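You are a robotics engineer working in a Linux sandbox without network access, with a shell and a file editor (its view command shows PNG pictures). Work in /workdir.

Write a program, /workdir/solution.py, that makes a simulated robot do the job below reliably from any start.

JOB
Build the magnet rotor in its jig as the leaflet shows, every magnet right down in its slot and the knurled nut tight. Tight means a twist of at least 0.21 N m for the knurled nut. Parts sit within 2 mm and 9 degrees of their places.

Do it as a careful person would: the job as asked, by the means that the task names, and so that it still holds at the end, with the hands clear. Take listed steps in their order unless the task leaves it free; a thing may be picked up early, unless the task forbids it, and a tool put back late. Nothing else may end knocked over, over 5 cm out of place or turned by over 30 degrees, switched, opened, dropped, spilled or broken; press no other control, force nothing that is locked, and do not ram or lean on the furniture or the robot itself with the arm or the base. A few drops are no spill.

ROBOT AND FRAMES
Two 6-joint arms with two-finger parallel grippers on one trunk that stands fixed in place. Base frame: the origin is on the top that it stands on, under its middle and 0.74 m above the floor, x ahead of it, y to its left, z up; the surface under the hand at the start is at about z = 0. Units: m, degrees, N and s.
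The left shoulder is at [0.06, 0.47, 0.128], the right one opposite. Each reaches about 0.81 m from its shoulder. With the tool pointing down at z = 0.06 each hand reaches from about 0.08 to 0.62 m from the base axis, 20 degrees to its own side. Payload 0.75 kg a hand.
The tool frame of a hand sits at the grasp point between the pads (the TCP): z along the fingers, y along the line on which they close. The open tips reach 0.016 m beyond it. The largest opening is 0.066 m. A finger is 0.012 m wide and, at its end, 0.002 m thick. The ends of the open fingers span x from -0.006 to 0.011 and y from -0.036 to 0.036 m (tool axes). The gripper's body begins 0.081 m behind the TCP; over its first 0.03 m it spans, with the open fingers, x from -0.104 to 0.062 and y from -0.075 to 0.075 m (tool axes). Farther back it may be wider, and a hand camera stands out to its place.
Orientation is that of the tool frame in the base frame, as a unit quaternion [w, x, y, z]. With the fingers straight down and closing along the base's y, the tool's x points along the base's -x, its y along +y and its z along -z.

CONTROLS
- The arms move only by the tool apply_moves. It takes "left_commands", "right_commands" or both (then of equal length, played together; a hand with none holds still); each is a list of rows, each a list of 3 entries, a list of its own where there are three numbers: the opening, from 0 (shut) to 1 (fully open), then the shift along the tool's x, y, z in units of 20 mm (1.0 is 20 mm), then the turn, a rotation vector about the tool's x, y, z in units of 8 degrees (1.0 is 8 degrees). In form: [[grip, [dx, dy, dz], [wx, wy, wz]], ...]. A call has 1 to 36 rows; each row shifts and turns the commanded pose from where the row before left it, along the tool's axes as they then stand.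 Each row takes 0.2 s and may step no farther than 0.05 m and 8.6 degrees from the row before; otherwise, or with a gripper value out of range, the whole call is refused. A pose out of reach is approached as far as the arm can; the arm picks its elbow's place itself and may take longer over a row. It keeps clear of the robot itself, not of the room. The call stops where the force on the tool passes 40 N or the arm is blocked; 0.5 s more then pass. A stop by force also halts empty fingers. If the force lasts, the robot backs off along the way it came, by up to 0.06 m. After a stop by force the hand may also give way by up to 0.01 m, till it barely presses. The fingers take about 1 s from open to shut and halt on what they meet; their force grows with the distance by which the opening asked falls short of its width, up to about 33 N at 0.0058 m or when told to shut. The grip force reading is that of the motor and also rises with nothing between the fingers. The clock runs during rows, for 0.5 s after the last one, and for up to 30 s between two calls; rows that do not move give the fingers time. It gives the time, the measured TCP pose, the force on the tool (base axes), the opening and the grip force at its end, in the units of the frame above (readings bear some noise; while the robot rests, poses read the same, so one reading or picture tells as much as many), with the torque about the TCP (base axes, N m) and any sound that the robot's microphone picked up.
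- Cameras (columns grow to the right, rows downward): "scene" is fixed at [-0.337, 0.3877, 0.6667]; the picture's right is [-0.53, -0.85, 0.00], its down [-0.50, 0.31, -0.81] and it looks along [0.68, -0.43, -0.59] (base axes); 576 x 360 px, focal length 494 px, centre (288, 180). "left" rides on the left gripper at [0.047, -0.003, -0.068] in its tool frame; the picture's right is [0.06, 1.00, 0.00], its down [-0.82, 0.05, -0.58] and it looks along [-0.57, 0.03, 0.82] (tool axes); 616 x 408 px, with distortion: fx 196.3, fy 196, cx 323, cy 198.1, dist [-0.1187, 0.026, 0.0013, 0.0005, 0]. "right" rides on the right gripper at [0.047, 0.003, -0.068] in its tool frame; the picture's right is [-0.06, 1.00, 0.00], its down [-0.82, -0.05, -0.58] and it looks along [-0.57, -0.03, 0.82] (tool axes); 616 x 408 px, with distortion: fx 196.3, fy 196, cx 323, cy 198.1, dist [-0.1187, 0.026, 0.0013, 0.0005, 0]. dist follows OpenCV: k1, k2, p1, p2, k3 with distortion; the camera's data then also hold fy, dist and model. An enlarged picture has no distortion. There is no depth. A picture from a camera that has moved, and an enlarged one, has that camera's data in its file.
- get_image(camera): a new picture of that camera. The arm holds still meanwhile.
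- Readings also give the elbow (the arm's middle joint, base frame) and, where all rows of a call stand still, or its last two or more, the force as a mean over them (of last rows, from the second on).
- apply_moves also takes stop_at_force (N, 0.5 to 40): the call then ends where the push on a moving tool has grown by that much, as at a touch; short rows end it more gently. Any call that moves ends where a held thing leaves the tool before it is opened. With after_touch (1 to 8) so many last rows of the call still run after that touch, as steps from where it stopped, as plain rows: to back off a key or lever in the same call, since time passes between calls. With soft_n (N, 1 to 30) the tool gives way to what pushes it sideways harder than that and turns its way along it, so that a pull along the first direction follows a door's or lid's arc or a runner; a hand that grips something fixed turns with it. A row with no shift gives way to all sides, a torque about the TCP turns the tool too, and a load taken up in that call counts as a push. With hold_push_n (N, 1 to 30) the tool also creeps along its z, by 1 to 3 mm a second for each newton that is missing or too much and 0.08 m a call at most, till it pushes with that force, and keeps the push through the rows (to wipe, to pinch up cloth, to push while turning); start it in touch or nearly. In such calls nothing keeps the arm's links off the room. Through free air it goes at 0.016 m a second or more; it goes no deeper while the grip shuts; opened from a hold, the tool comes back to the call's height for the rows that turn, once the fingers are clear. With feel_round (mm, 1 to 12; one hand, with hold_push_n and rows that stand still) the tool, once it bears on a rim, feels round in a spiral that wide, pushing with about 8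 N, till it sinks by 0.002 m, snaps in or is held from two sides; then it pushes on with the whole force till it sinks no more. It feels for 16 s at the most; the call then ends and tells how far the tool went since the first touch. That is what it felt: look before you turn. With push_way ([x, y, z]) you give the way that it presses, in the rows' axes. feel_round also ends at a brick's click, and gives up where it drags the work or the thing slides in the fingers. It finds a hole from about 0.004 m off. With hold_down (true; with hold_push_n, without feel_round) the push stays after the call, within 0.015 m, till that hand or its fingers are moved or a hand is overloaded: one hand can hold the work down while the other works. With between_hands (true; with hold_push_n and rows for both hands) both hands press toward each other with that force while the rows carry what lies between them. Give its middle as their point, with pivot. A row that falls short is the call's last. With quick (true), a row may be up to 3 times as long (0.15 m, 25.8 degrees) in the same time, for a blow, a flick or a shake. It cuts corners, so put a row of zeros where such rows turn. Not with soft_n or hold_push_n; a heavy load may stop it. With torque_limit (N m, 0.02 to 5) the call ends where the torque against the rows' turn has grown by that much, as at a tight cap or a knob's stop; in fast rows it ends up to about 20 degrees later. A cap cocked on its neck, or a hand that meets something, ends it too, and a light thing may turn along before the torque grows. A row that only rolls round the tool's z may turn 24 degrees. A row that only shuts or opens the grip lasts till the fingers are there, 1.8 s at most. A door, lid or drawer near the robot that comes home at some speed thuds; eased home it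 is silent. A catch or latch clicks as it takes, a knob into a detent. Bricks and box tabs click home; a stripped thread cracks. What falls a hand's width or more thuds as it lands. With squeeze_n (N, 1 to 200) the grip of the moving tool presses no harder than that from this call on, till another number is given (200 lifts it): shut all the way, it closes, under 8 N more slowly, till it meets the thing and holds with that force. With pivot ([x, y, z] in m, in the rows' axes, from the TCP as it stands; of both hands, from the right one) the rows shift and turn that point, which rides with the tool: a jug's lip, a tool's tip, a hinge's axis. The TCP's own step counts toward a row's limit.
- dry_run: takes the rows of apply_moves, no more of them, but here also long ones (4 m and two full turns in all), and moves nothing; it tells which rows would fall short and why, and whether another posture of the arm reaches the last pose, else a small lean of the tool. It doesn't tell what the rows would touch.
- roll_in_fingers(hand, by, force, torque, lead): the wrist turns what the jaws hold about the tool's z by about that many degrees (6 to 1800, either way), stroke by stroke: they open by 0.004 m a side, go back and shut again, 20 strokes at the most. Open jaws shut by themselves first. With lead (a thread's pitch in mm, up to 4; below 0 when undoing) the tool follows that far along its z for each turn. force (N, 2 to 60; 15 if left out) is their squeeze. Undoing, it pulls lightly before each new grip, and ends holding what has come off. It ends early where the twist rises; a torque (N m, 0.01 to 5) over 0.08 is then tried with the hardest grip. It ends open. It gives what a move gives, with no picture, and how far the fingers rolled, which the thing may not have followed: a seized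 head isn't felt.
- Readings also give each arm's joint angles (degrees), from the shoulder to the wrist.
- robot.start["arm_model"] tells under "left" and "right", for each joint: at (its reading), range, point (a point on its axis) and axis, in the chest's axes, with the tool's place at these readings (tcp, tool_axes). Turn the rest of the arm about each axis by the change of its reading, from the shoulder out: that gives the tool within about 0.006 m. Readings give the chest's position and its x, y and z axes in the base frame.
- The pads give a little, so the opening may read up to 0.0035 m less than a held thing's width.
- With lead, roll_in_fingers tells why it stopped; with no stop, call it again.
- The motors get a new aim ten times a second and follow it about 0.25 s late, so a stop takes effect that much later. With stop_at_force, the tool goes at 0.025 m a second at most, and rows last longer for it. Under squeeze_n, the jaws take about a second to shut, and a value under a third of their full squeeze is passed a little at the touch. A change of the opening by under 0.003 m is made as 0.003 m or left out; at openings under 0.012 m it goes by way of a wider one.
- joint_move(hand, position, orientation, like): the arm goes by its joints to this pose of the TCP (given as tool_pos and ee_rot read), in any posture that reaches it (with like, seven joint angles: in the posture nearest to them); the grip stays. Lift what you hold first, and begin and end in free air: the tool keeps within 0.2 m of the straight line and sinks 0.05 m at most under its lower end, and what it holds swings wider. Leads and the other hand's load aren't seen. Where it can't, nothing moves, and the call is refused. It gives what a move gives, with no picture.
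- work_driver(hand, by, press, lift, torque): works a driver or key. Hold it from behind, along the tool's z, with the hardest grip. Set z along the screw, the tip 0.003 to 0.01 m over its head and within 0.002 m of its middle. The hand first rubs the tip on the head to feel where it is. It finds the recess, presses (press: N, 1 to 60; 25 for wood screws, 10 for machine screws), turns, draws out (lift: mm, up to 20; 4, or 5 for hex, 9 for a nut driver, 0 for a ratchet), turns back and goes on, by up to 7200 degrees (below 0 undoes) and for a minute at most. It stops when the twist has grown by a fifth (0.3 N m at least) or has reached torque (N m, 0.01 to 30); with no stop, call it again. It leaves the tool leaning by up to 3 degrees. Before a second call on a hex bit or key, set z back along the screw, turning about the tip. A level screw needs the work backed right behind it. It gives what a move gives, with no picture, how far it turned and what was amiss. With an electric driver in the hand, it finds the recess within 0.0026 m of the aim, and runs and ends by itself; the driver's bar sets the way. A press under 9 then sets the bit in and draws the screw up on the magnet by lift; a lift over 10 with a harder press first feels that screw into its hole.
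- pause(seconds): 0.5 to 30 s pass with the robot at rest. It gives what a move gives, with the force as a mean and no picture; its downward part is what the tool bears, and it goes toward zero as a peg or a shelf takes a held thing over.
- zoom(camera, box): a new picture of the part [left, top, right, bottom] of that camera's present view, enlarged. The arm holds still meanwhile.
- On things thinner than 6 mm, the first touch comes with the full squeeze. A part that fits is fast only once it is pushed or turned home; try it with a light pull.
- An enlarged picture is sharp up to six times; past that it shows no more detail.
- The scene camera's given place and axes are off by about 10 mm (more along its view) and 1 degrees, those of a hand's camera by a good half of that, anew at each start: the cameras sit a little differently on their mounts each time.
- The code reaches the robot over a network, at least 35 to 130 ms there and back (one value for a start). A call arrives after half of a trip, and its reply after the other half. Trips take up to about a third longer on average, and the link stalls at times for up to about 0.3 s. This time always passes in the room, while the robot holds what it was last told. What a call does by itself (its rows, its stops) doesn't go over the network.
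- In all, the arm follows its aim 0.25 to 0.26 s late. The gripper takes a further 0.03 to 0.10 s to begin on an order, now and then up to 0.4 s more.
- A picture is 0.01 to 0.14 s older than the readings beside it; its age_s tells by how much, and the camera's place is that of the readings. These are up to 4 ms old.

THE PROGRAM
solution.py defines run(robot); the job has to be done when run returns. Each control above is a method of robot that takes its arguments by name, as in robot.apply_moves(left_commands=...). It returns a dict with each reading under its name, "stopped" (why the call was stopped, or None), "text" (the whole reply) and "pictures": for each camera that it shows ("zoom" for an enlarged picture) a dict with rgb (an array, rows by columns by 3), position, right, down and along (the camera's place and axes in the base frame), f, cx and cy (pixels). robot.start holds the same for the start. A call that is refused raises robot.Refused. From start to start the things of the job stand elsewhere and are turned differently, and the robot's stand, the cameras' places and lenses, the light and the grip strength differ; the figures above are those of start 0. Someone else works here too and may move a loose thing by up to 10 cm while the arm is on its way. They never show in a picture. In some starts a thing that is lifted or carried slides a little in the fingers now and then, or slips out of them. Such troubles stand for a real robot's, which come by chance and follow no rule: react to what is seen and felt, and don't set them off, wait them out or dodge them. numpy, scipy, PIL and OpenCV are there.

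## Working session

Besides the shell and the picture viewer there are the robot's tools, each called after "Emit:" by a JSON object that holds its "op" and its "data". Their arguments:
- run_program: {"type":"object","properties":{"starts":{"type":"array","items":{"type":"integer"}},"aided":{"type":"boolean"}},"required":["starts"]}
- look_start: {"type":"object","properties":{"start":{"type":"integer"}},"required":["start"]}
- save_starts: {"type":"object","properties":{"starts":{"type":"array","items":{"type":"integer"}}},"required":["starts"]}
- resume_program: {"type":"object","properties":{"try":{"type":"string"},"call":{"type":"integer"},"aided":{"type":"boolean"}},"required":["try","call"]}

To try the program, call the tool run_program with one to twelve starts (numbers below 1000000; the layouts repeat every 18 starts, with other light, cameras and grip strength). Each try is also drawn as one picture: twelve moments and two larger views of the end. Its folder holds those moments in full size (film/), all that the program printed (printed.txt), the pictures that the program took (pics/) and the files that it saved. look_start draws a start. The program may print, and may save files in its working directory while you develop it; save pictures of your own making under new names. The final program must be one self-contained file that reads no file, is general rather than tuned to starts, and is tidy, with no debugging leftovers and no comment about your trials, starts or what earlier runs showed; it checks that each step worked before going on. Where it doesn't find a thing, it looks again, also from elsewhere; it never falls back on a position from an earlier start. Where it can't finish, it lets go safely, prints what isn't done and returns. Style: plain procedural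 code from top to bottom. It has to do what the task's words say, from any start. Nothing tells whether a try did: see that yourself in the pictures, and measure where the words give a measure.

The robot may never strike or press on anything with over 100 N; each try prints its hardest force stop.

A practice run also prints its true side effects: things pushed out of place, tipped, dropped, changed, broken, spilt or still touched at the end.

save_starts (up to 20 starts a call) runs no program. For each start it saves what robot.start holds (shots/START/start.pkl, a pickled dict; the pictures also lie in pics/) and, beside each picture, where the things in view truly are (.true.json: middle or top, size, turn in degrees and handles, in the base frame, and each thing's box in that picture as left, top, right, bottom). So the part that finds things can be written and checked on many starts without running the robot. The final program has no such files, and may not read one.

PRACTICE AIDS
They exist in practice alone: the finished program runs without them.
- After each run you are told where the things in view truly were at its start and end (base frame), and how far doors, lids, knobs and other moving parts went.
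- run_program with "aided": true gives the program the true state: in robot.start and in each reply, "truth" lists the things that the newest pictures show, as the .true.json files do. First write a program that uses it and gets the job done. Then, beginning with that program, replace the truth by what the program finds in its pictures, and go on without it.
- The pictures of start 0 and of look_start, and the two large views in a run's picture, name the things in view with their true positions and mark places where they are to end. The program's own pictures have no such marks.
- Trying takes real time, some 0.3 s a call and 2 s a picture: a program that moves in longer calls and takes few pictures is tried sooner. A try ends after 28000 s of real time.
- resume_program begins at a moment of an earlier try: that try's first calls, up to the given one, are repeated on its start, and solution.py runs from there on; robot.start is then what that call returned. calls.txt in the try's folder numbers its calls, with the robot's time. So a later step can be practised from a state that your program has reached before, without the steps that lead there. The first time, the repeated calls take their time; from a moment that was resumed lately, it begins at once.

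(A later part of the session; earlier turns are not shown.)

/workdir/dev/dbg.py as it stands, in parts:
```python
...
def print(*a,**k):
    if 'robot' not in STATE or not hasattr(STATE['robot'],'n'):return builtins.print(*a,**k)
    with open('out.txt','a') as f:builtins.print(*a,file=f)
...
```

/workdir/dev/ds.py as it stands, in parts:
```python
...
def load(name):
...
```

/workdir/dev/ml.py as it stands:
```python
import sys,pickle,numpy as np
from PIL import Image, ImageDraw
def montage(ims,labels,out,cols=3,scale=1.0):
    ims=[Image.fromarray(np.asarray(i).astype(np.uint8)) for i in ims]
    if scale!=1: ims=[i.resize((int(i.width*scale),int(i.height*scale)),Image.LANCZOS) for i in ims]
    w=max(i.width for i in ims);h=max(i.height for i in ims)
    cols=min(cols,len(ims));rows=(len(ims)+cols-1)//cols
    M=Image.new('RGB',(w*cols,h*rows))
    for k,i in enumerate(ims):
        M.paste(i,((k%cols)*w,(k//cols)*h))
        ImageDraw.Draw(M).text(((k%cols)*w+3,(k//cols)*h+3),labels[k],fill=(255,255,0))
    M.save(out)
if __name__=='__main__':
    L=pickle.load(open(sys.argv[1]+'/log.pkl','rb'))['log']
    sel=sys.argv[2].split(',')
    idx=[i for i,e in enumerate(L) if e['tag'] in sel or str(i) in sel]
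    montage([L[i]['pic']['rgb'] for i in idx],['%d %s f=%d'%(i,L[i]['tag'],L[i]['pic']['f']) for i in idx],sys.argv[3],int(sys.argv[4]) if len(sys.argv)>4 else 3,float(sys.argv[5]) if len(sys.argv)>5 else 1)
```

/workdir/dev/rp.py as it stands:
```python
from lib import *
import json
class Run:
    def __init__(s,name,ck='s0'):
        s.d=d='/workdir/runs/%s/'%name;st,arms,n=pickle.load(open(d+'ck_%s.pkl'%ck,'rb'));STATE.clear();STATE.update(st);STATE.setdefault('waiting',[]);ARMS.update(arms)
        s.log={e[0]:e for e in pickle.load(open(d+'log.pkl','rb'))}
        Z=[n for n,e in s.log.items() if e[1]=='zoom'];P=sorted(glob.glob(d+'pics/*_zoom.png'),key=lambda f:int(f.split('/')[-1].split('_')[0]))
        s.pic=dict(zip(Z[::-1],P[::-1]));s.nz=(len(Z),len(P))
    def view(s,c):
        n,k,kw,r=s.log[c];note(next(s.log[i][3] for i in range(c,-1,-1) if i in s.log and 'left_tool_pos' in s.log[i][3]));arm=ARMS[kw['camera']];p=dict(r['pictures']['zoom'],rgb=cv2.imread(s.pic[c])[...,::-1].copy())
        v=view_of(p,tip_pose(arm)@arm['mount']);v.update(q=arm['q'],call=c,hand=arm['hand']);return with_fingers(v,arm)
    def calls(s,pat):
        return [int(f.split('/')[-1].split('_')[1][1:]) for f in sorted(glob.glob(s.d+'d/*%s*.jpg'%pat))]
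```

```bash
cd /workdir/dev; sed -n 50,72p /workdir/runs/059_start291/out.txt | cut -c1-260; cat s/d_shapes.py; ls /workdir/runs/059_start291/ | head -80 | tr '\n' ' '; cat md.py; cat dbg.py main.py rs.sh
```

```text
     z 0.0
[271 484s] on jig core score 0.94 share 0.62 [ -0.16  -0.13  -0.16   0.37   1.27   0.12]
CHECKPOINT s3 call 271 t 483.9
[271 484s] ===== the wide magnets cpu 44
[271 484s] candidates tray 0.96(301,-125,14 t0) 0.50(360,-124,15 t0) 0.29(208,-106,14 t0) 0.27(339,336,14 t0) 0.25(336,339,14 t0)
[276 529s] confirm tray [301.18 -126.75  14.82] tilt 0 score 1.11 share 0.88
[276 529s] plan wide magnet right True cost 11.2 w 18.9 [  0.17 -25.00   0.83 331.47 -60.29  25.29] [ 19.78 -19.51  89.22 271.15  86.94  60.78]
     at6 1.9
[287 546s] shut [ -0.13   0.39  -0.43] w 17.7
[288 548s] post [128.05 -46.61  81.58 129.55 209.85 199.34]
     socket 0.91 -0.3,-0.1,0.7,-0.0 socket 0.92 -1.3,3.0,-3.2,2.3 1.32/1.29/1.28
[294 561s] in hand wide magnet 0.90 [ -0.05  -0.30  -0.07  -0.48  -0.20   0.26]
  [call 300 apply_moves stopped: stopped in row 10 (right hand): it sank and bears again, or is held from two sides; the commanded pose is now the measured one]
     aim 0.1,0.0 28:0.2,-0.1,2.5 24:0.8,0.9,4.6
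[300 574s] felt [ -1.41  -2.71  20.87]
  [call 301 apply_moves stopped: stopped in row 10 (right hand): it sank and bears again, or is held from two sides; the commanded pose is now the measured one]
[301 579s] felt [ -0.20   0.87  10.83]
[301 579s] peck ok
     socket 0.96 -2.4,2.2,-3.3,3.1 socket 0.84 -1.4,0.2,0.8,-0.1
[308 585s] slot 0.52 0 0
CHECKPOINT m14_0 call 308 t 584.8
[308 585s] plan wide magnet right True cost 18.4 w 18.9 [  0.32 -45.00   0.81 332.98 -104.27  25.89] [  0.31 -45.00   0.76 287.10  99.89  61.38]
     at6 0.9

# ---------------------------------------------------------------- shapes
# An edge is a row of a point and a direction; a solid is rows of bounding planes.

def ring(radius, z, count=40):
    a = (np.arange(count) + 0.5) * 2 * np.pi / count
    c, s = np.cos(a), np.sin(a)
    return np.c_[radius * c, radius * s, 0 * a + z, -s, c, 0 * a]


def line(p, q, count=10):
    p, q = np.array(p, float), np.array(q, float)
    shares = np.linspace(0.1, 0.9, count)[:, None]
    return np.c_[p + shares * (q - p), np.tile(unit(q - p), (count, 1))]


def placed(T, edges):
    return np.c_[apply(T, edges[:, :3]), edges[:, 3:] @ T[:3, :3].T]


def rectangle(x, y, length, width, z, count=6):
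    corners = [(x + a * length / 2, y + b * width / 2, z) for a, b in ((1, -1), (1, 1), (-1, 1), (-1, -1))]
    return np.vstack([line(corners[i - 1], corners[i], count) for i in range(4)])


def double_d(radius, flats, z, count=36):
    arcs, x = ring(radius, z, count), np.sqrt(radius ** 2 - flats ** 2 / 4)
    lines = [line((x, y, z), (-x, y, z), 2 * count // 9) for y in (flats / 2, -flats / 2)]
    return np.vstack([arcs[abs(arcs[:, 1]) < 0.45 * flats]] + lines)


def flanks(radius, low, high, eye, count=10, flats=1e3):
    """The two lines that bound an upright cylinder as seen from the eye."""
    towards = np.arctan2(eye[1], eye[0])
    spread = np.arccos(min(1, radius / norm(eye[:2])))
    lines = []
    for a in (towards - spread, towards + spread):
        y = np.clip(radius * np.sin(a), -flats / 2, flats / 2)
        x = np.sign(np.cos(a)) * np.sqrt(radius ** 2 - y ** 2)
        lines.append(line((x, y, low), (x, y, high), count))
    return np.vstack(lines)


def outline(corners, eye, step=1.0):
    """The edges that bound a convex body as seen from the eye."""
    rays = (corners - eye) @ turn_onto([0, 0, 1], corners.mean(0) - eye)[:3, :3]
    hull = corners[cv2.convexHull(np.float32(1000 * rays[:, :2] / rays[:, 2:]), returnPoints=False)[:, 0]]
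    return np.vstack([line(p, q, int(norm(p - q) / step))
                      for p, q in zip(hull, np.roll(hull, 1, 0)) if norm(p - q) > 2 * step])


def drum(radius, low, high, flats=1e3):
    """The corners of an upright cylinder."""
    return np.vstack([ring(radius, z, 24)[:, :3] for z in (low, high)]).clip([-1e3, -flats / 2, -1e3], [1e3, flats / 2, 1e3])


def solid(corners):
    return np.unique(np.round(ConvexHull(corners).equations * [1, 1, 1, -1], 5), axis=0)


def corners_of(xs, ys, zs):
    return np.array([(x, y, z) for x in xs for y in ys for z in zs], float)


def moved(T, solids):
    return [np.c_[s[:, :3] @ T[:3, :3].T, s[:, 3] + s[:, :3] @ T[:3, :3].T @ T[:3, 3]] for s in solids]


def hidden(points, eye, solids):
    """Which points lie behind or within one of the solids."""
    behind = np.zeros(len(points), bool)
    for planes in solids:
        slope = (eye - points) @ planes[:, :3].T + 1e-9
        meet = (planes[:, 3] - 0.06 - points @ planes[:, :3].T) / slope
        behind |= np.where(slope < 0, meet, 0).max(1).clip(0) < np.where(slope > 0, meet, 1).min(1).clip(max=1)
    return behind


def within(points, solids, depth=0):
    """Which points lie so deep within one of the solids."""
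    return np.any([(points @ planes[:, :3].T < planes[:, 3] - depth).all(1) for planes in solids], axis=0)


def jig_edges(eye):
    return np.vstack([ring(21, 28, 80), double_d(7.16, 9.2, 28), rectangle(0, 0, 110, 80, 6.3, 20),
                      rectangle(0, -32, 62.1, 9.2, 8.3, 10)])


def shaft_edges(eye):
    return np.vstack([double_d(7.03, 9.1, 0), flanks(7.03, 0, 20, eye, 10, 9.1), ring(11, 20), ring(11, 26.55),
                      flanks(11, 20, 26.5, eye, 4), flanks(6.9, 28, 64, eye, 16, 10.67),
                      double_d(6.9, 10.67, 64.2), flanks(4.97, 66, 82, eye), ring(3.77, 84, 24)])


def plate_edges(eye):
    rim = np.vstack([ring(29, 0.4, 64), ring(29, 3.6, 64)])
    near = rim[:, :2] @ eye[:2] > 29 ** 2
    return np.vstack([rim[near == ((rim[:, 2] < 2) == (eye[2] > 2))], ring(7.25, 3.3 if eye[2] > 2 else 0.7, 24)])


def core_edges(eye):
    slots = np.vstack([rectangle(14, 0, 5.35, 19.35, 0, 4), rectangle(22.5, 0, 5.35, 13.35, 0, 4)])
    face = np.vstack([placed(rz(a), slots) for a in (0, 90, 180, 270)] + [double_d(7.1, 10.85, 0)])
    return np.vstack([placed(at(z=30 * (eye[2] > 15)), face), ring(29, 0, 64), ring(29, 30, 64),
                      flanks(29, 0, 30, eye)])


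def nut_edges(eye):
    return np.vstack([ring(14.8, 6.6, 60), ring(14.8, 15.4, 60), ring(9.9, 0.4), flanks(14.9, 7, 15, eye, 6),
                      flanks(10, 0.5, 6, eye, 4), ring(5.3, 16 * (eye[2] > 8), 30)])


def part(name, body, **facts):
    corners = np.vstack(body)
    return dict(dict(name=name, body=body, solids=[solid(lump) for lump in body], corners=corners,
                     height=round(corners[:, 2].max()), raised=0, most_tilt=90, play=[1, 5, 5],
                     step=30, reach=15, slips=[]), **facts)


def magnet_shape(name, width, on_faces):
    corners = np.vstack([corners_of((-x, x), (-y, y), (15 - z, 15 + z)) for x, y, z in
                         np.array([width / 2, 2.47, 14.88]) - 0.9 * (1 - np.eye(3))])
    return part(name, [corners], width=width, radius=20, edges=lambda eye: outline(corners, eye, 0.8),
                period=180, two_ended=True, colour="dark", tilts=[0], fallen=[30, 60, 90], sure=0.8, most_tilt=-22.5,
                play=[1, 5, 1], grip_height=24,
                grips=[(0, 4.8, on_faces), (180, 4.8, on_faces), (90, width, 0), (270, width, 0)])


def finger_shape(width):
    """The fingers in the frame of their tips, at this opening."""
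    y = width / 2 - 0.05
    upper, lower, outer = np.array([[5.05, y, 0], [-5.05, y, 0], [5.05, y + 1.6, 0]])
    edges = np.vstack([line(upper, lower, 24), line(lower, lower + 22 * np.array([-0.345, 0.1, -1]), 30),
                       line(outer, outer + 12 * np.array([0.21, 0.46, -1]), 30), line(upper, outer, 3)])
    wedge = np.vstack([corners_of((-5.4, 5.4), (y - 0.3, y + 2), [0.3]),
                       corners_of((-27, 18), (y + 5.7, y + 31), [-60])])
    both = np.vstack([edges, edges * [1, -1, 1, 1, -1, 1]])
    return dict(edges=lambda eye: both, solids=[], wedges=[solid(wedge), solid(wedge * [1, -1, 1])])


def tray_edges(eye):
    edges = np.vstack([placed(T, shape["edges"](apply(inv(T), eye))[::2]) for shape, T in TRAY_SLOTS])
    return edges[edges[:, 2] > 15]


def round_grips(width):
    return [(yaw, width, 0) for yaw in range(0, 360, 15)]


# A part's frame lies in the middle of its lower end as it is built in. tilts and fallen list how it may lie.
# A grip is a turn about its axis, the width there and a cost.
JIG = dict(name="jig", height=28, radius=70, edges=jig_edges, solids=[solid(drum(21, 8, 28))])
SHAFT = part("shaft", [drum(7.03, 0, 20, 9.1), drum(11, 20, 26.55), drum(6.9, 26, 64.2, 10.67), drum(4.7, 64, 83.6)],
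             radius=46, edges=shaft_edges, period=180, two_ended=False, tilts=[0], fallen=[96, 80, 64], step=15,
             colour="grey", coloured=[drum(11, 25, 26.55), drum(4.9, 64, 84)], sure=0.55, seated=0.33,
             most_tilt=5,
             play=[0.4, 5, 0.15], grip_height=38,
             grips=[(yaw, (10.7, 13.8)[yaw % 180 > 0], 4 * (yaw % 180 > 0)) for yaw in range(0, 360, 30)])
SHOULDER = dict(height=140, edges=lambda eye: double_d(6.9, 10.67, 64.2, 72), solids=SHAFT["solids"][2:],
                colour="grey", body=[drum(6.9, 64, 65, 10.67), drum(4.9, 64, 84)])
PLATE = part("plate", [drum(29, 0, 4)], radius=31, edges=plate_edges, solids=[], period=0, two_ended=True,
             colour="brass", tilts=[0], raised=16, fallen=[15, 30], sure=0.85, seated=0.88, grip_height=2, grips=round_grips(58))
CORE = part("core", [drum(29, 0, 30)], radius=34, edges=core_edges, period=180, two_ended=True,
            colour="grey", tilts=[0], fallen=[12, 90], sure=0.62, seated=0.55, grip_height=22, grips=round_grips(58))
NUT = part("nut", [drum(14.7, 6.6, 15.5), drum(9.9, 0.4, 7)], radius=18, edges=nut_edges, period=0, two_ended=False,
           colour="dark", tilts=[0, 20, 40, 60, 90, 130, 155, 180], fallen=[], sure=0.7, seated=0.5, grip_height=11,
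           grips=round_grips(29.6))
WIDE = magnet_shape("wide magnet", 18.9, 15)
NARROW = magnet_shape("narrow magnet", 12.9, 0)
TRAY_SLOTS = [(shape, at(x, y, 4)) for shape, y in ((WIDE, 30), (NARROW, -30)) for x in (-66, -22, 22, 66)]
TRAY = part("tray", [apply(T, shape["corners"]).clip([-99, -99, 15]) for shape, T in TRAY_SLOTS], radius=90,
            edges=tray_edges, solids=[], period=360, colour="dark", tilts=[0], raised=15, fallen=[], sure=0.85,
            step=6, reach=48, slips=[at(x) @ rz(yaw) for x in (-44, 0, 44) for yaw in (0, 180)])
calls.txt ck_m14_0.pkl ck_s0.pkl ck_s1.pkl ck_s2.pkl ck_s3.pkl d film film.png log.pkl out.txt pics printed.txt solution.py views1.pkl import sys,glob,re,cv2
from ml import montage
d,sel=sys.argv[1:3];fs=sorted(glob.glob('/workdir/runs/%s/d/*.jpg'%d))
if re.match(r'^[\d,:-]+$',sel):
    idx=set()
    for p in sel.split(','):
        a=p.split(':');idx|=set(range(int(a[0]),int(a[-1])+1))
    fs=[f for f in fs if int(f.split('/')[-1].split('_')[0]) in idx]
else:fs=[f for f in fs if re.search(sel,f.split('/')[-1])]
n=len(fs);cols=int(sys.argv[3]) if len(sys.argv)>3 else 4;sc=float(sys.argv[4]) if len(sys.argv)>4 else .6
montage([cv2.imread(f)[...,::-1] for f in fs],['']*n,'/workdir/m1.png',cols,sc);print(n)
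import pickle
def draw(view,shape,T,gamma=.7,col=(255,0,0),im=None):
    if im is None: im=np.ascontiguousarray((255*(view['rgb']/255)**gamma).astype(np.uint8))
    uv,_=project(view,T,seen_edges(view,shape,T))
    for u in uv:
        if abs(u).max()<3000: cv2.circle(im,(int(u[0]*16),int(u[1]*16)),14,col,-1,cv2.LINE_AA,4)
    return im
np.set_printoptions(linewidth=200,suppress=True,formatter={'float':'{:6.2f}'.format})
def six(T): return np.r_[np.degrees(rotvec(T)),T[:3,3]]
import os,time,sys,builtins
_OUT=[]
def print(*a,**k):
    if 'robot' not in STATE or not hasattr(STATE['robot'],'n'):return builtins.print(*a,**k)
    with open('out.txt','a') as f:builtins.print(*a,file=f)
LOG=[]
def slimr(r):return {k:({c:{a:b for a,b in p.items() if a!='rgb'} for c,p in v.items()} if k=='pictures' else v) for k,v in r.items() if k not in('text','truth')}
class Proxy:
    def __init__(s,r,n=0): LOG.append((n,'start',{},slimr(r.start)));s.r=r;s.n=n;s.start=r.start;s.Refused=r.Refused;s.truth=r.start.get('truth')
    def __getattr__(s,k):
        f=getattr(s.r,k)
        def g(**kw):
            s.n+=1;r=f(**kw)
            if r.get('truth'):s.truth=r['truth']
            LOG.append((s.n,k,kw,slimr(r)))
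            if r.get('stopped'):print('  [call %d %s stopped: %s]'%(s.n,k,r['stopped']))
            return r
        return g
_N=[0]
def DEBUG(view,shape,T,share=None,tag=''):
    if not hasattr(STATE.get('robot'),'n'):return
    os.makedirs('d',exist_ok=True);_N[0]+=1
    im=draw(view,shape,T) if shape else np.array(view['rgb'],order='C')
    name='%03d_c%d_%s%s'%(_N[0],STATE['robot'].n,shape.get('name','fingers').replace(' ','') if shape else '',tag)
    cv2.putText(im,name+(' %.2f'%share if share is not None else ''),(4,16),0,.55,(255,255,0),1,cv2.LINE_AA)
    cv2.imwrite('d/'+name+'.jpg',im[...,::-1],[1,88])
def checkpoint(name):
    st={k:v for k,v in STATE.items() if k not in('robot','views')};st['slots']=[(s['name'],T) for s,T in TRAY_SLOTS];st['reply']={k:v for k,v in st['reply'].items() if k!='pictures'}
    if 'views' in STATE:
        f=os.path.abspath('views%d.pkl'%STATE['surveys']);st['viewfile']=STATE.get('viewfile') if STATE.get('viewfile','').endswith('views%d.pkl'%STATE['surveys']) else f
        if st['viewfile']==f and not os.path.exists(f):pickle.dump([{k:x for k,x in v.items() if k in('rgb','f','middle','camera','covers','fingers','q')} for v in STATE['views']],open(f,'wb'))
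    pickle.dump((st,{h:{k:v for k,v in a.items() if k!='part'} for h,a in ARMS.items()},STATE['robot'].n),open('ck_%s.pkl'%name,'wb'));print('CHECKPOINT',name,'call',STATE['robot'].n,'t',STATE['reply']['time'])
def resume(robot,path):
    st,arms,n=pickle.load(open(path,'rb'));STATE.update(st);ARMS.update(arms);STATE['robot']=Proxy(robot,n)
    if 'slots' in st:TRAY_SLOTS[:]=[({'wide magnet':WIDE,'narrow magnet':NARROW}[k],T) for k,T in st['slots']]
    if 'viewfile' in st:STATE['views']=[dict(v,image=cv2.GaussianBlur(16*np.sqrt(np.float32(v['rgb'])+4),(0,0),.8)) for v in pickle.load(open(st['viewfile'],'rb'))]
def truth(name):
    return [t for t in STATE['robot'].truth if name in t['name']]
_T=[]
def trace(x):_T.append(x)
def say(*a):
    if _T:print('    ',*_T);_T.clear()
    print('[%d %.0fs]'%(STATE['robot'].n,STATE['reply']['time']),*a)
import traceback
RESUME=None
def run(robot):
    t0=time.process_time()
    if RESUME: resume(robot,RESUME[0]);first=RESUME[1]
    else: set_up(Proxy(robot));first=0
    try:
        for i,(name,step,arguments) in list(enumerate(STEPS))[first:]:
            say('=====',name,'cpu %.0f'%(time.process_time()-t0));STATE["failed grips"]=[]
            step(*arguments);checkpoint('s%d'%i)
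        withdraw()
        say('ALL DONE')
    except SystemExit:pass
    except Exception:
        print(traceback.format_exc());withdraw()
    pickle.dump(LOG,open('log.pkl','wb'))
    builtins.print(*open('out.txt').read().strip().split('\n')[-2:],sep='\n')
#!/bin/bash
# rs.sh RUN CK FIRST  -> build resuming from checkpoint ; rs.sh alone -> full
cd /workdir/dev; cp main.py e.py
[ -n "$1" ] && echo "RESUME=('/workdir/runs/$1/ck_$2.pkl',$3)" >> e.py
[ -n "$4" ] && cat $4 >> e.py
./mk.sh e.py; [ -n "$1" ] && grep -h "CHECKPOINT $2 " /workdir/runs/$1/{printed,out}.txt -s; python -m pyflakes /workdir/solution.py 2>/dev/null | head
```

```bash
cd /workdir/dev; cat s/e_vision.py s/f_calib.py
```

```text
# ---------------------------------------------------------------- measuring in pictures

def view_of(picture, camera):
    rgb = picture["rgb"]
    image = cv2.GaussianBlur(16 * np.sqrt(np.float32(rgb) + 4), (0, 0), 0.8)
    return dict(rgb=rgb, image=image, f=picture["f"], middle=np.array([picture["cx"], picture["cy"]]) - 0.5,
                camera=camera, covers=[], fingers=[])


def zoom(arm, box):
    """An enlarged part of a hand camera's picture, with the camera's true pose."""
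    picture = STATE["robot"].zoom(camera=arm["hand"], box=[int(n) for n in box])["pictures"]["zoom"]
    view = view_of(picture, tip_pose(arm) @ arm["mount"])
    return with_fingers(dict(view, q=arm["q"]), arm)


def with_fingers(view, arm):
    """A picture in which what lies behind an arm's fingers counts as covered."""
    wedges = moved(tip_pose(arm), finger_shape(arm["width"])["wedges"])
    return dict(view, covers=view["covers"] + wedges, fingers=view["fingers"] + wedges)


def look(arm, point, radius):
    """An enlarged picture of what lies round a point."""
    lens, size = arm["lens"], np.array(arm["size"])
    ball = np.vstack([placed(turn, ring(radius, 0, 12))[:, :3] for turn in (rx(0), rx(90), ry(90))])
    ball += apply(inv(tip_pose(arm) @ arm["mount"]), point)
    ball[:, 2] = np.maximum(ball[:, 2], 0.55 * norm(ball[:, :2], axis=1) + 1)
    matrix = np.array([[lens["f"], 0, lens["cx"]], [0, lens["fy"], lens["cy"]], [0, 0, 1]])
    pixels = cv2.projectPoints(ball, np.zeros(3), np.zeros(3), matrix, np.array(lens["dist"], float))[0][:, 0]
    low = np.clip(pixels.min(0), 0, size - 40)
    return zoom(arm, np.r_[low, np.clip(pixels.max(0), low + 40, size)])


def look_at(arm, shape, T, margin=6):
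    return look(arm, middle_of(shape, T), shape["radius"] + margin)


def middle_of(shape, T):
    return apply(T, [0, 0, shape["height"] / 2])


def project(view, T, edges):
    """The pixels of edge points and the edges' normals in the picture."""
    edges = placed(inv(view["camera"]) @ T, edges)
    rays = edges[:, :2] / np.maximum(edges[:, 2:3], 1)
    along = edges[:, 3:5] - rays * edges[:, 5:]
    along /= norm(along, axis=1)[:, None] + 1e-12
    return rays * view["f"] + view["middle"], np.c_[along[:, 1], -along[:, 0]]


def pixels_of(view, points):
    rays = apply(inv(view["camera"]), points)
    return rays[:, :2] / np.maximum(rays[:, 2:], 1) * view["f"] + view["middle"]


def in_picture(view, pixels):
    return ((pixels > 3) & (pixels < np.array(view["rgb"].shape[1::-1]) - 4)).all(1)


def in_sight(view, points):
    return in_picture(view, pixels_of(view, points)) & ~hidden(points, view["camera"][:3, 3], view["covers"])


def seen_edges(view, shape, T):
    eye = apply(inv(T), view["camera"][:3, 3])
    edges = shape["edges"](eye)
    return edges[~hidden(edges[:, :3], eye, shape["solids"] + moved(inv(T), view["covers"]))]


def nearest_edges(view, pixels, normals, reach):
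    """How far along each normal the picture shows an edge, and whether it shows one."""
    steps = np.arange(-reach - 1, reach + 1.01, 0.5)
    profile = 0
    for aside in (-1.5, 0, 1.5):
        grid = np.float32((pixels + aside * normals[:, ::-1] * [1, -1])[:, None] + steps[:, None] * normals[:, None])
        profile += cv2.remap(view["image"], grid, None, cv2.INTER_LINEAR, borderMode=cv2.BORDER_REPLICATE) / 3
    slope, steps = norm(profile[:, 2:] - profile[:, :-2], axis=2), steps[2:-2]
    before, here, after = slope[:, :-2], slope[:, 1:-1], slope[:, 2:]
    merit = np.where((here >= before) & (here > after), here * np.exp(-(steps / reach) ** 2), 0)
    best = np.arange(len(pixels)), merit.argmax(1)
    bend = np.minimum(before[best] - 2 * here[best] + after[best], -1e-6)
    offsets = steps[best[1]] + np.clip(0.25 * (before[best] - after[best]) / bend, -0.5, 0.5)
    return offsets, (merit[best] > 0) & (here[best] > 2.5)


def fit(views, shape, T, spread, expected=None, frame=None, reaches=(10, 7, 5, 3, 2, 2)):
    """Move a shape from T onto its edges; gives the pose and the share of edges that match.

    spread tells how far it may lie from the expected pose: three turns, then three shifts,
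    in the axes of frame or else in its own.
    """
    expected = T if expected is None else expected
    own = np.eye(4) if frame is None else inv(frame) @ expected
    change = np.kron(np.eye(2), own[:3, :3])
    change[3:, :3] = np.cross(own[:3, 3], own[:3, :3].T).T
    stiffness = change.T @ np.diag(1 / np.r_[np.radians(spread[:3]), spread[3:]] ** 2) @ change
    sizes = np.array([view["f"] / apply(inv(view["camera"]), T[:3, 3])[2] for view in views])
    for reach in reaches:
        rows, misses, count = [np.zeros((0, 6))], [np.zeros(0)], 0
        for view, scale in zip(views, sizes.min() / sizes):
            edges = seen_edges(view, shape, T)
            pixels, normals = project(view, T, edges)
            inside = in_picture(view, pixels)
            if inside.any():
                offsets, found = nearest_edges(view, pixels[inside], normals[inside], reach)
                points, normals = edges[inside][found, :3], normals[inside][found]
                local = inv(view["camera"]) @ T
                rays = apply(local, points)
                pull = np.c_[normals, -(normals * rays[:, :2]).sum(1) / rays[:, 2]] * view["f"] / rays[:, 2:]
                pull = pull @ local[:3, :3]
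                rows.append(scale * np.c_[np.cross(points, pull), pull])
                misses.append(scale * offsets[found])
                count += inside.sum()
        J, misses, x = np.vstack(rows), np.concatenate(misses), np.zeros(6)
        away = inv(expected) @ T
        away = np.r_[rotvec(away), away[:3, 3]]
        for _ in range(6):
            weights = 1 / (1 + ((misses - J @ x) / max(0.6, reach / 4)) ** 2)
            x = np.linalg.solve(J.T @ (J * weights[:, None]) + stiffness, J.T @ (weights * misses) - stiffness @ away)
        T = T @ twist(x)
    return T, (abs(misses - J @ x) < 1).sum() / max(count, 30)


def edge_maps(view, shrink):
    """For eight directions, how clearly each pixel of the shrunken picture lies on such an edge."""
    if shrink not in view:
        small = cv2.resize(view["image"], None, fx=1 / shrink, fy=1 / shrink, interpolation=cv2.INTER_AREA)
        small = cv2.GaussianBlur(small, (0, 0), 0.8)
        gx, gy = cv2.Sobel(small, -1, 1, 0), cv2.Sobel(small, -1, 0, 1)
        slopes = np.array([norm(gx * np.float32(np.cos(a)) + gy * np.float32(np.sin(a)), axis=2)
                           for a in np.arange(8) * np.pi / 8])
        view[shrink] = (slopes - np.roll(slopes, 4, 0)) / (slopes.max(0) + 25)
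    return view[shrink]


def colour_map(view, colour, shrink):
    """How well each pixel of the shrunken picture has a colour, from -0.5 to 0.5; 0 where it is covered."""
    if (colour, shrink) not in view:
        small = cv2.resize(np.float32(view["rgb"]), None, fx=1 / shrink, fy=1 / shrink, interpolation=cv2.INTER_AREA)
        red, green, blue = np.log(small + 8).transpose(2, 0, 1)
        greenness, warmth = green - (red + blue) / 2, red - blue
        if (greenness > 0.3).mean() > 0.03:
            warmth -= np.median(warmth[greenness > 0.3]) + 0.3
        table = np.minimum((greenness - 0.19) / 0.16, (0.15 - warmth) / 0.2)
        grey = np.minimum(-table, (0.14 - warmth) / 0.12)
        maps = dict(table=table, grey=grey, brass=(warmth - 0.55) / 0.3,
                    dark=np.maximum(np.minimum(-table, (4.6 - green - np.maximum(warmth - 0.1, 0) * 4) / 0.4),
                                    (3.65 - green) / 0.3))
        pixels = (np.dstack(np.indices(green.shape)[::-1]).reshape(-1, 2) + 0.5) * shrink - 0.5
        rays = np.c_[(pixels - view["middle"]) / view["f"], np.ones(len(pixels))]
        covered = hidden(apply(view["camera"], 400 * rays), view["camera"][:3, 3], view["fingers"])
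        view[colour, shrink] = np.float32(maps[colour].clip(-0.5, 0.5) * ~covered.reshape(green.shape))
    return view[colour, shrink]


def edge_match(view, shape, T, reach, shrink):
    """The score of a shape's edges for each shift of up to reach pixels of the shrunken picture."""
    pixels, normals = project(view, T, seen_edges(view, shape, T))
    count = len(seen_edges(dict(view, covers=[]), shape, T))
    maps, total = edge_maps(view, shrink), np.zeros((2 * reach + 1, 2 * reach + 1), np.float32)
    directions = np.int32(np.round(np.arctan2(normals[:, 1], normals[:, 0]) * 8 / np.pi)) % 8
    corners = np.int32(np.round(np.clip((pixels + 0.5) / shrink - 0.5, -1e4, 1e4))) - reach
    for (x, y), direction in zip(corners.tolist(), directions.tolist()):
        piece = maps[direction, max(y, 0):max(y + 2 * reach + 1, 0), max(x, 0):max(x + 2 * reach + 1, 0)]
        total[max(-y, 0):max(-y, 0) + piece.shape[0], max(-x, 0):max(-x, 0) + piece.shape[1]] += piece
    return total / max(len(pixels), 0.6 * count, 20)


def colour_match(view, shape, T, reach, shrink):
    """Likewise, by how much more of a part's colour lies within its outline than in a band round it."""
    def outlines(lumps):
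        return [((pixels_of(view, apply(T, lump)) + 0.5) / shrink - 0.5).clip(-300, 600) for lump in lumps]

    def filled(lumps):
        mask = np.zeros(size[::-1], np.uint8)
        for pixels in outlines(lumps):
            cv2.fillConvexPoly(mask, cv2.convexHull(np.int32(16 * (pixels - low))), 1, shift=4)
        return mask
    band = int(np.clip(3 * view["f"] / norm((T - view["camera"])[:3, 3]) / shrink, 2, 8))
    pixels = np.vstack(outlines(shape["body"]))
    low = np.int32(pixels.min(0)) - band - 1
    size = np.int32(pixels.max(0)) + band + 2 - low
    whole = filled(shape["body"])
    inside = filled(shape["coloured"]) if "coloured" in shape and T[2, 2] > 0.7 else whole
    around = cv2.dilate(whole, cv2.getStructuringElement(cv2.MORPH_ELLIPSE, (2 * band + 1,) * 2)) - whole
    rim = inside - cv2.erode(inside, np.ones((2 * band + 1,) * 2))
    weights = (inside / (inside.sum() + 1) + rim / (rim.sum() + 1)) / 2 - around / (around.sum() + 1)
    piece = cv2.warpAffine(colour_map(view, shape["colour"], shrink), np.c_[np.eye(2), reach - low],
                           (size + 2 * reach).tolist(), flags=cv2.INTER_NEAREST)
    return cv2.matchTemplate(piece, np.float32(weights), cv2.TM_CCORR)


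def match(view, shape, T, reach, shrink):
    """A shape's score by its edges and, where it has one, by its colour."""
    score = edge_match(view, shape, T, reach, shrink)
    return score + 0.6 * colour_match(view, shape, T, reach, shrink) if "colour" in shape else score


def snap(view, shape, poses, reach, level=False, shrink=3):
    """The best of some poses, shifted by up to reach across the line of sight (or level), and its score."""
    best, camera = (poses[0], -1), view["camera"]
    for T in poses:
        middle = apply(T, [0, 0, shape.get("height", 0) / 2])
        ray = apply(inv(camera), middle)
        if ray[2] < 20:
            continue
        pixels = int(reach * view["f"] / ray[2] / shrink) + 1
        scores = match(view, shape, T, pixels, shrink)
        row, column = np.unravel_index(scores.argmax(), scores.shape)
        if scores[row, column] > best[1]:
            way = camera[:3, :3] @ (ray + np.array([column - pixels, row - pixels, 0]) * shrink * ray[2] / view["f"])
            if level and way[2] < -1:
                way = way * (middle[2] - camera[2, 3]) / way[2]
            best = at(*(camera[:3, 3] + way - middle)) @ T, scores[row, column]
    return best


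def search(views, shape, poses, shifts, shrink=3, slack=0):
    """The pose and shift that match several pictures best, and the score; the pictures may disagree by slack pixels."""
    best = poses[0], -1
    for T in poses:
        middle, total = middle_of(shape, T)[None], 0
        for view in views:
            steps = np.int32(np.round((pixels_of(view, middle + shifts) - pixels_of(view, middle)) / shrink))
            reach = min(int(abs(steps).max()), 150)
            scores = match(view, shape, T, reach, shrink)
            scores = 0.3 * scores + 0.7 * cv2.dilate(scores, np.ones((2 * slack + 1,) * 2))
            total += scores[tuple(np.clip(steps + reach, 0, 2 * reach).T[::-1])] / len(views)
        if total.max() > best[1]:
            best = at(*shifts[total.argmax()]) @ T, total.max()
    return best


def at_depths(view, T, shares):
    """A pose at several distances along its line of sight."""
    return [at(*(T[:3, 3] - view["camera"][:3, 3]) * share) @ T for share in shares]


# ---------------------------------------------------------------- calibration

HAND = np.vstack([corners_of((-108, 72), (-75, 75), [-96]), corners_of((-134, 72), (-75, 75), (-126, -180))])
MAST = np.array([(x - 0.25 * max(z - 70, 0), 0, z) for x in range(-300, 1, 50) for z in range(0, 500, 25)])


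def finger_points(opening, depths, slant=0.46):
    """Points on the fingers so far behind their tips, in the frame of these; the outer faces have the full slant."""
    return np.array([(x, side * (opening / 2 + 2 + slant * depth), -depth)
                     for depth in depths for x in (-5 - 0.37 * depth, 0, 5 + 0.22 * depth) for side in (-1, 1)])


def hand_points(opening):
    """Points on the ends of the fingers (24 of them) and on the hand's body."""
    return np.vstack([finger_points(opening, (0, 8, 16, 28)), HAND, HAND * [1, 0, 1], HAND * [1, 0.5, 1]])


def leaning(towards, by):
    """The turn that leans the hand by so many degrees, its back going towards a heading."""
    return rz(towards) @ ry(by) @ rz(-towards)


def forwardmost(T):
    """How far ahead the foot of a backward leaning board must be to clear the hand."""
    corners = apply(T, HAND)
    return (corners[:, 0] - 0.45 * corners[:, 2]).max()


def gap(T, points):
    """How far some points keep from the body of a hand whose fingertips are at T."""
    points = apply(inv(T), points)
    return norm(points - np.clip(points, [-134, -75, -220], [72, 75, -70]), axis=1).min()


def off_body(arm, T):
    """How far the hand keeps from the arm's own foot and from the mast and what lies behind it."""
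    foot = apply(inv(T), [*apply(arm["chest"], arm["points"][0])[:2], 15])
    return min(gap(T, MAST), norm(foot - np.clip(foot, [-17, -50, -240], [13, 50, -30])) - 105)


def facing(arm, point, turn, distance):
    """The pose with this turn from which the camera sees a point clear of the fingers."""
    return at(*point) @ turn @ at(*-(arm["mount"][:3, 3] + distance * unit([-0.2, 0, 1])))


def lookouts(arm, point, distances, leans, lowest):
    """The poses within reach, with their joint readings, from which the camera sees a point."""
    found = []
    for lean in leans:
        for towards in range(0, 360, 60 if lean else 360):
            for yaw in range(0, 360, 45):
                for distance in distances:
                    T = facing(arm, point, leaning(towards, lean) @ rz(yaw) @ DOWN, distance)
                    T = at(z=max(0, lowest - T[2, 3])) @ T
                    eye = apply(T, arm["mount"][:3, 3])
                    if (forwardmost(T) < STATE["jig"][0, 3] + 40 and off_body(arm, T) > 70
                            and not hidden((point + 35 * unit(eye - point))[None], eye, STATE["built"])[0]):
                        found.append((T, joints_for(arm, T)))
    return [(T, q) for T, q in found if q is not None]


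def find_jig(arm):
    """The jig's pose, looked for from several places; None if it isn't seen."""
    for x, y in ((240, 75), (200, 0), (200, 170), (300, 120)):
        if not swing(arm, facing(arm, [x, y, 0], rz(-90) @ DOWN, 290), still=2):
            continue
        view = look(arm, [x, y, 0], 130)
        T, _ = snap(view, JIG, [at(x, y) @ rz(yaw) for yaw in range(0, 180, 5)], 130, level=True)
        view = look_at(arm, JIG, measure_jig(view, T, 25)[0], 15)
        T, share = max((measure_jig(view, T @ rz(yaw), 30) for yaw in (0, 180)), key=lambda found: found[1])
        DEBUG(view, JIG, T, share)
        if share > 0.55:
            return at(*T[:2, 3]) @ rz(heading(T))
    return None


def measure_jig(view, T, reach):
    poses = [near @ rz(yaw) for near in at_depths(view, T, np.arange(-0.12, 0.12, 0.025)) for yaw in (-6, -3, 0, 3, 6)]
    return fit([view], JIG, snap(view, JIG, poses, reach)[0], [20] * 6, reaches=(12, 10, 8, 5, 3, 2, 2))


def measure_fingers(arm, views):
    """The fingertips' pose in the camera's frame; the lightest of several pictures sets them off best."""
    view = dict(views[0], camera=np.eye(4), covers=[], image=np.max([v["image"] for v in views], axis=0))
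    shape, expected = finger_shape(arm["width"]), inv(arm["read_mount"]) @ at(*TIP)
    poses = [T @ rz(yaw) for T in at_depths(view, expected, np.arange(-0.15, 0.15, 0.008)) for yaw in (-1, 0, 1)]
    T, _ = snap(view, shape, poses, 18, shrink=2)
    return fit([view], shape, T, [1, 1, 1, 10, 10, 10], reaches=(8, 6, 4, 3, 2, 2))


def misfit(T, spread):
    return np.r_[np.degrees(rotvec(T)), T[:3, 3]] / spread


def adjust(arm, jig, sights, fingers=None):
    """Solve for the joint offsets, the camera's mount and the jig's pose in the arm's own frame; gives the mean miss."""
    marks = np.vstack([ring(21, 28, 6)[:, :3], corners_of((-55, 55), (-40, 40), [6.3])])

    def misses(x):
        offsets, mount, place = np.r_[0, x[:5]], arm["read_mount"] @ twist(x[5:11]), jig @ twist(x[11:])
        terms = []
        for q, seen in sights:
            due, shown = apply(inv(forward(arm, q + offsets)[0] @ mount) @ place, marks), apply(seen, marks)
            terms.append((due - shown * due[:, 2:] / shown[:, 2:])[:, :2].ravel() / 0.4)
        if fingers is not None:
            terms.append(misfit(at(*-TIP) @ mount @ fingers, [0.5, 1.5, 0.05, 0.05, 0.05, 0.05]))
        return np.concatenate(terms + [np.degrees(x[:5]) / [0.5, 0.7, 3, 2, 3], np.degrees(x[5:8]), x[8:11] / 6,
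                                       np.degrees(x[11:14]) / [0.2, 0.2, 10], x[14:] / [30, 30, 8]])
    x = least_squares(misses, np.zeros(17), method="lm", ftol=1e-4).x
    arm["offsets"], arm["mount"] = np.r_[0, x[:5]], at(*-TIP) @ arm["read_mount"] @ twist(x[5:11])
    arm["base"] = jig @ inv(jig @ twist(x[11:]))
    return 0.4 * np.sqrt(np.mean(misses(x)[:20 * len(sights)] ** 2))


def calibrate(arm, jig):
    """Look at the jig from many sides and correct the arm's readings by it."""
    sights, finger_views, visited = [], [], []
    weights = np.array([4, 3, 3, 1.5, 1.5, 0.6])
    for count in (1, 2, 8):
        options, chosen = lookouts(arm, middle_of(JIG, jig), (190, 260), (0, 20, 35), 125), []
        while len(chosen) < count:
            chosen.append(max(options, key=lambda option: min(
                [norm((option[1] - q) * weights) for q in visited], default=-norm(option[1] - arm["q"]))))
            visited.append(chosen[-1][1])
        while chosen:
            T, q = chosen.pop(int(np.argmin([abs(q - arm["q"]).max() for _, q in chosen])))
            if not swing(arm, tip_pose(arm, q) if joints_for(arm, T) is None else T, still=2):
                continue
            view = look_at(arm, JIG, jig, 5 if sights else 25)
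            seen, share = measure_jig(view, jig, 50)
            DEBUG(view, JIG, seen, share)
            if share > 0.55:
                sights.append((view["q"], inv(view["camera"]) @ seen))
                adjust(arm, jig, sights)
            if len(chosen) % 3 == 0:
                finger_views.append(zoom(arm, [200, 100, 450, 266]))
    fingers, share = measure_fingers(arm, finger_views)
    DEBUG(dict(finger_views[0], camera=np.eye(4), covers=[]), finger_shape(arm["width"]), fingers, share)
    miss = adjust(arm, jig, sights, fingers if share > 0.5 else None)
    say("calibrated", len(sights), "%.2f %.2f" % (share, miss))
    return len(sights) > 5 and share > 0.5 and miss < 0.7


def anchor(jig):
    """Shift the common frame so that both shoulders stand where the robot tells; gives the jig's pose in it."""
    told = np.array([apply(arm["chest"], arm["points"][0]) for arm in ARMS.values()])
    found = np.array([apply(arm["base"], point) for arm, point in zip(ARMS.values(), told)])
    turn = turn_onto((found[0] - found[1]) * [1, 1, 0], (told[0] - told[1]) * [1, 1, 0])
    shift = at(*(told.mean(0) - apply(turn, found.mean(0)))[:2]) @ turn
    for arm in ARMS.values():
        arm["base"] = shift @ arm["base"]
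    return shift @ jig
```

```bash
cd /workdir/dev; ls /workdir/runs/059_start291/d | awk -F_ '{c=substr($2,2)+0; if (c>=318 && c<=408) print}' | tr '\n' ' '; cat t39.py; python t39.py 059_start291 m14_0 319 326 right;python t39.py 059_start291 m14_0 371 386 left
```

```text
086_c328_widemagnet_held.jpg 087_c342_core.jpg 088_c342_core.jpg 089_c347_widemagnet.jpg 090_c347_widemagnet.jpg 091_c351_widemagnet.jpg 092_c351_widemagnet.jpg 093_c351_narrowmagnet.jpg 094_c351_narrowmagnet.jpg 095_c356_widemagnet.jpg 096_c358_widemagnet.jpg 097_c371_core.jpg 098_c371_core.jpg 099_c371_widemagnet_held.jpg 100_c371_widemagnet_held.jpg 101_c393_core.jpg 102_c393_core.jpg 103_c398_widemagnet.jpg 104_c398_widemagnet.jpg 105_c403_widemagnet.jpg 106_c403_widemagnet.jpg 107_c407_widemagnet.jpg 108_c407_widemagnet.jpg 109_c407_narrowmagnet.jpg 110_c407_narrowmagnet.jpg from rp import *
import sys
R=Run(sys.argv[1],sys.argv[2]);a,b=int(sys.argv[3]),int(sys.argv[4]);hand=sys.argv[5]
for n in range(a,b+1):
    _,k,kw,r=R.log[n]
    if 'left_tool_pos' in r:
        note(r);arm=ARMS[hand];T=tip_pose(arm)
        print(n,k,len(kw.get(hand+'_commands',[])),six(T@DOWN),'q',np.degrees(arm['q']),'w%.1f'%arm['width'],r[hand+'_ft_force'],(r.get('stopped') or '')[:50])
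    else: print(n,k,kw)
319 apply_moves 2 [  0.75 -45.04   1.30 334.14 -100.27  25.50] q [ 71.17  22.17 110.41 -63.10  46.55 113.21] w17.7 [-1.7, -6.0, 2.0] 
320 apply_moves 6 [  1.03 -44.79   1.01 334.67 -99.81  50.36] q [ 71.00  19.07 109.30 -59.80  48.30 108.52] w17.7 [0.7, -0.4, -5.9] 
321 joint_move 0 [  1.11 -44.77   0.96 334.66 -99.58  50.84] q [ 70.99  19.01 109.26 -59.73  48.28 108.49] w17.7 [0.6, -0.3, -4.9] 
322 apply_moves 0 [  1.43 -44.91   0.73 335.09 -98.50  53.60] q [ 71.00  18.78 109.07 -59.69  48.36 108.51] w17.7 [1.1, 1.0, -4.7] 
323 apply_moves 5 [  1.93 -44.53   0.63 334.19 -96.62 134.90] q [ 71.00  10.88 102.73 -51.02  56.24  94.38] w17.7 [-0.9, -0.1, -6.3] 
324 apply_moves 0 [  2.02 -44.52   0.49 334.47 -96.98 135.78] q [ 70.93  10.75 102.73 -50.95  56.24  94.37] w17.7 [1.5, 1.6, -5.3] 
325 joint_move 0 [  2.03 -44.57   0.48 334.59 -96.87 136.18] q [ 70.94  10.75 102.68 -50.98  56.28  94.36] w17.7 [0.5, 0.8, -4.4] 
326 apply_moves 12 [ 12.09 -44.05  28.29  93.07 -77.75 138.68] q [106.61   1.00 115.36 -51.97  60.15 100.81] w17.7 [-2.0, 7.5, -1.6] 
371 zoom {'camera': 'left', 'box': [285, 48, 373, 141]}
372 apply_moves 4 [-30.01  -0.62 -176.93 284.37  98.60 105.28] q [ 51.09  24.39  78.62  15.87  84.89 -132.24] w17.7 [8.1, -9.7, 0.5] 
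373 apply_moves 3 [-29.47   0.03 -176.95 283.75 100.71  98.72] q [ 51.22  24.37  79.87  15.38  83.76 -132.28] w17.7 [0.6, -0.9, -3.3] 
374 apply_moves 3 [-29.72  -0.38 -176.85 283.69  99.60  93.30] q [ 51.18  24.73  80.39  15.69  82.82 -132.55] w17.7 [1.3, -0.3, 3.2] 
375 apply_moves 3 [-29.78  -0.37 -176.99 283.07  99.98 106.89] q [ 51.21  23.97  78.96  15.67  84.98 -132.09] w17.7 [-0.1, -0.9, -4.6] 
376 apply_moves 3 [-29.79  -0.13 -176.66 283.37  99.97  98.73] q [ 51.20  24.47  79.76  15.65  83.83 -132.10] w17.7 [0.8, -0.8, 2.9] 
377 apply_moves 3 [-29.81  -0.22 -176.74 284.21  99.12  94.92] q [ 51.17  24.87  79.86  15.67  83.31 -132.35] w17.7 [1.6, -0.4, 2.9] 
378 apply_moves 3 [-29.59  -0.24 -176.79 283.77  98.31 104.58] q [ 51.32  24.39  78.70  15.59  84.76 -131.80] w17.7 [0.0, -0.1, -5.1] 
379 apply_moves 3 [-29.38  -0.50 -176.75 283.22  98.91  98.24] q [ 51.32  24.37  79.95  15.61  83.35 -132.07] w17.7 [6.6, -8.6, 0.7] 
380 apply_moves 3 [-29.68  -0.57 -177.27 282.82  99.17  92.98] q [ 51.30  24.65  80.57  15.70  82.62 -132.89] w17.7 [-0.6, 1.5, 1.5] 
381 apply_moves 2 [-29.71  -0.48 -177.08 282.91  99.17  91.89] q [ 51.29  24.75  80.63  15.71  82.51 -132.75] w17.7 [0.5, 0.7, 8.5] 
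382 apply_moves 3 [-29.74  -0.84 -176.93 283.55  98.78  91.56] q [ 51.17  24.78  80.66  15.87  82.31 -132.78] w17.7 [3.6, -2.1, 17.0] 
383 apply_moves 10 [-30.71  -1.03 -175.38 289.71  98.39  85.72] q [ 50.26  26.08  79.87  16.51  82.28 -132.50] w4.0 [7.0, -6.7, 7.6] stopped in row 10 (left hand): the held thing left
384 apply_moves 1 [-30.42  -1.04 -175.44 289.67  98.49  84.80] q [ 50.32  26.02  80.11  16.39  81.97 -132.49] w15.8 [4.5, -4.8, 1.9] 
385 apply_moves 3 [-30.60   0.07 -175.22 287.58  99.53 129.94] q [ 50.59  24.08  74.46  16.12  89.82 -129.88] w15.8 [0.0, -1.0, -4.4] 
386 joint_move 0 [-30.26  -0.25 -175.41 288.54  98.50 133.46] q [ 50.61  24.03  73.79  16.05  90.21 -129.85] w15.8 [-0.1, -0.2, -4.7] 
```

```bash
cd /workdir/dev; python md.py 059_start291 86,95,96,97,98,99,100,101,102,103,104,105 4 0.62; cat /workdir/runs/059_start291/calls.txt | sed -n 318,327p | cut -c1-300; python - <<'E'
import pickle
L=pickle.load(open('/workdir/runs/059_start291/log.pkl','rb'))
for n,k,kw,r in L[320:326]:
    print(n,k,{a:(len(b) if 'commands' in a else b) for a,b in kw.items()},r.get('stopped'),r.get('left_tool_pos'),r.get('left_joint angles'))
E
```

```text
12
318 600.7 s apply_moves
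319 601.7 s apply_moves
320 603.5 s apply_moves
321 604.5 s joint_move
322 610.5 s apply_moves
323 612.1 s apply_moves
324 613.0 s apply_moves
325 613.8 s joint_move
326 619.3 s apply_moves
327 621.4 s apply_moves
320 apply_moves {'right_commands': 6} None [0.1084, 0.2128, 0.1855] [120.8, -31.7, 0.0, 148.7, -69.1, 68.3, -72.9]
321 joint_move {'hand': 'left', 'position': [0.10825271952366632, 0.21232038223821087, 0.18905035852786722], 'orientation': [np.float64(0.18003937177119794), np.float64(0.7904189160234499), np.float64(-0.32643794309701446), np.float64(0.48606792849470865)], 'like': [120.8, -31.7, 0.0, 148.7, -69.1, 68.3, -72.9]} None [0.1083, 0.2135, 0.1847] [120.8, -31.7, 0.0, 148.7, -68.8, 68.3, -73.0]
322 apply_moves {'left_commands': 27} None [0.1787, 0.3763, 0.2172] [38.0, -44.3, 0.0, 128.2, 0.2, 90.4, -53.9]
323 apply_moves {'right_commands': 5} None [0.1785, 0.3764, 0.2169] [38.0, -44.3, 0.0, 128.3, 0.2, 90.4, -53.9]
324 apply_moves {'left_commands': 1} None [0.1785, 0.3764, 0.2168] [38.0, -44.3, 0.0, 128.3, 0.2, 90.4, -53.9]
325 joint_move {'hand': 'left', 'position': [0.17855428521907488, 0.3770318918765076, 0.21954283413589734], 'orientation': [np.float64(0.056551116239784614), np.float64(0.7163281469691299), np.float64(0.695464910662469), np.float64(0.002124888009063684)], 'like': [38.0, -44.3, 0.0, 128.3, 0.2, 90.4, -53.9]} None [0.1787, 0.3768, 0.2167] [37.8, -44.3, 0.0, 128.3, 0.3, 90.4, -54.1]
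```

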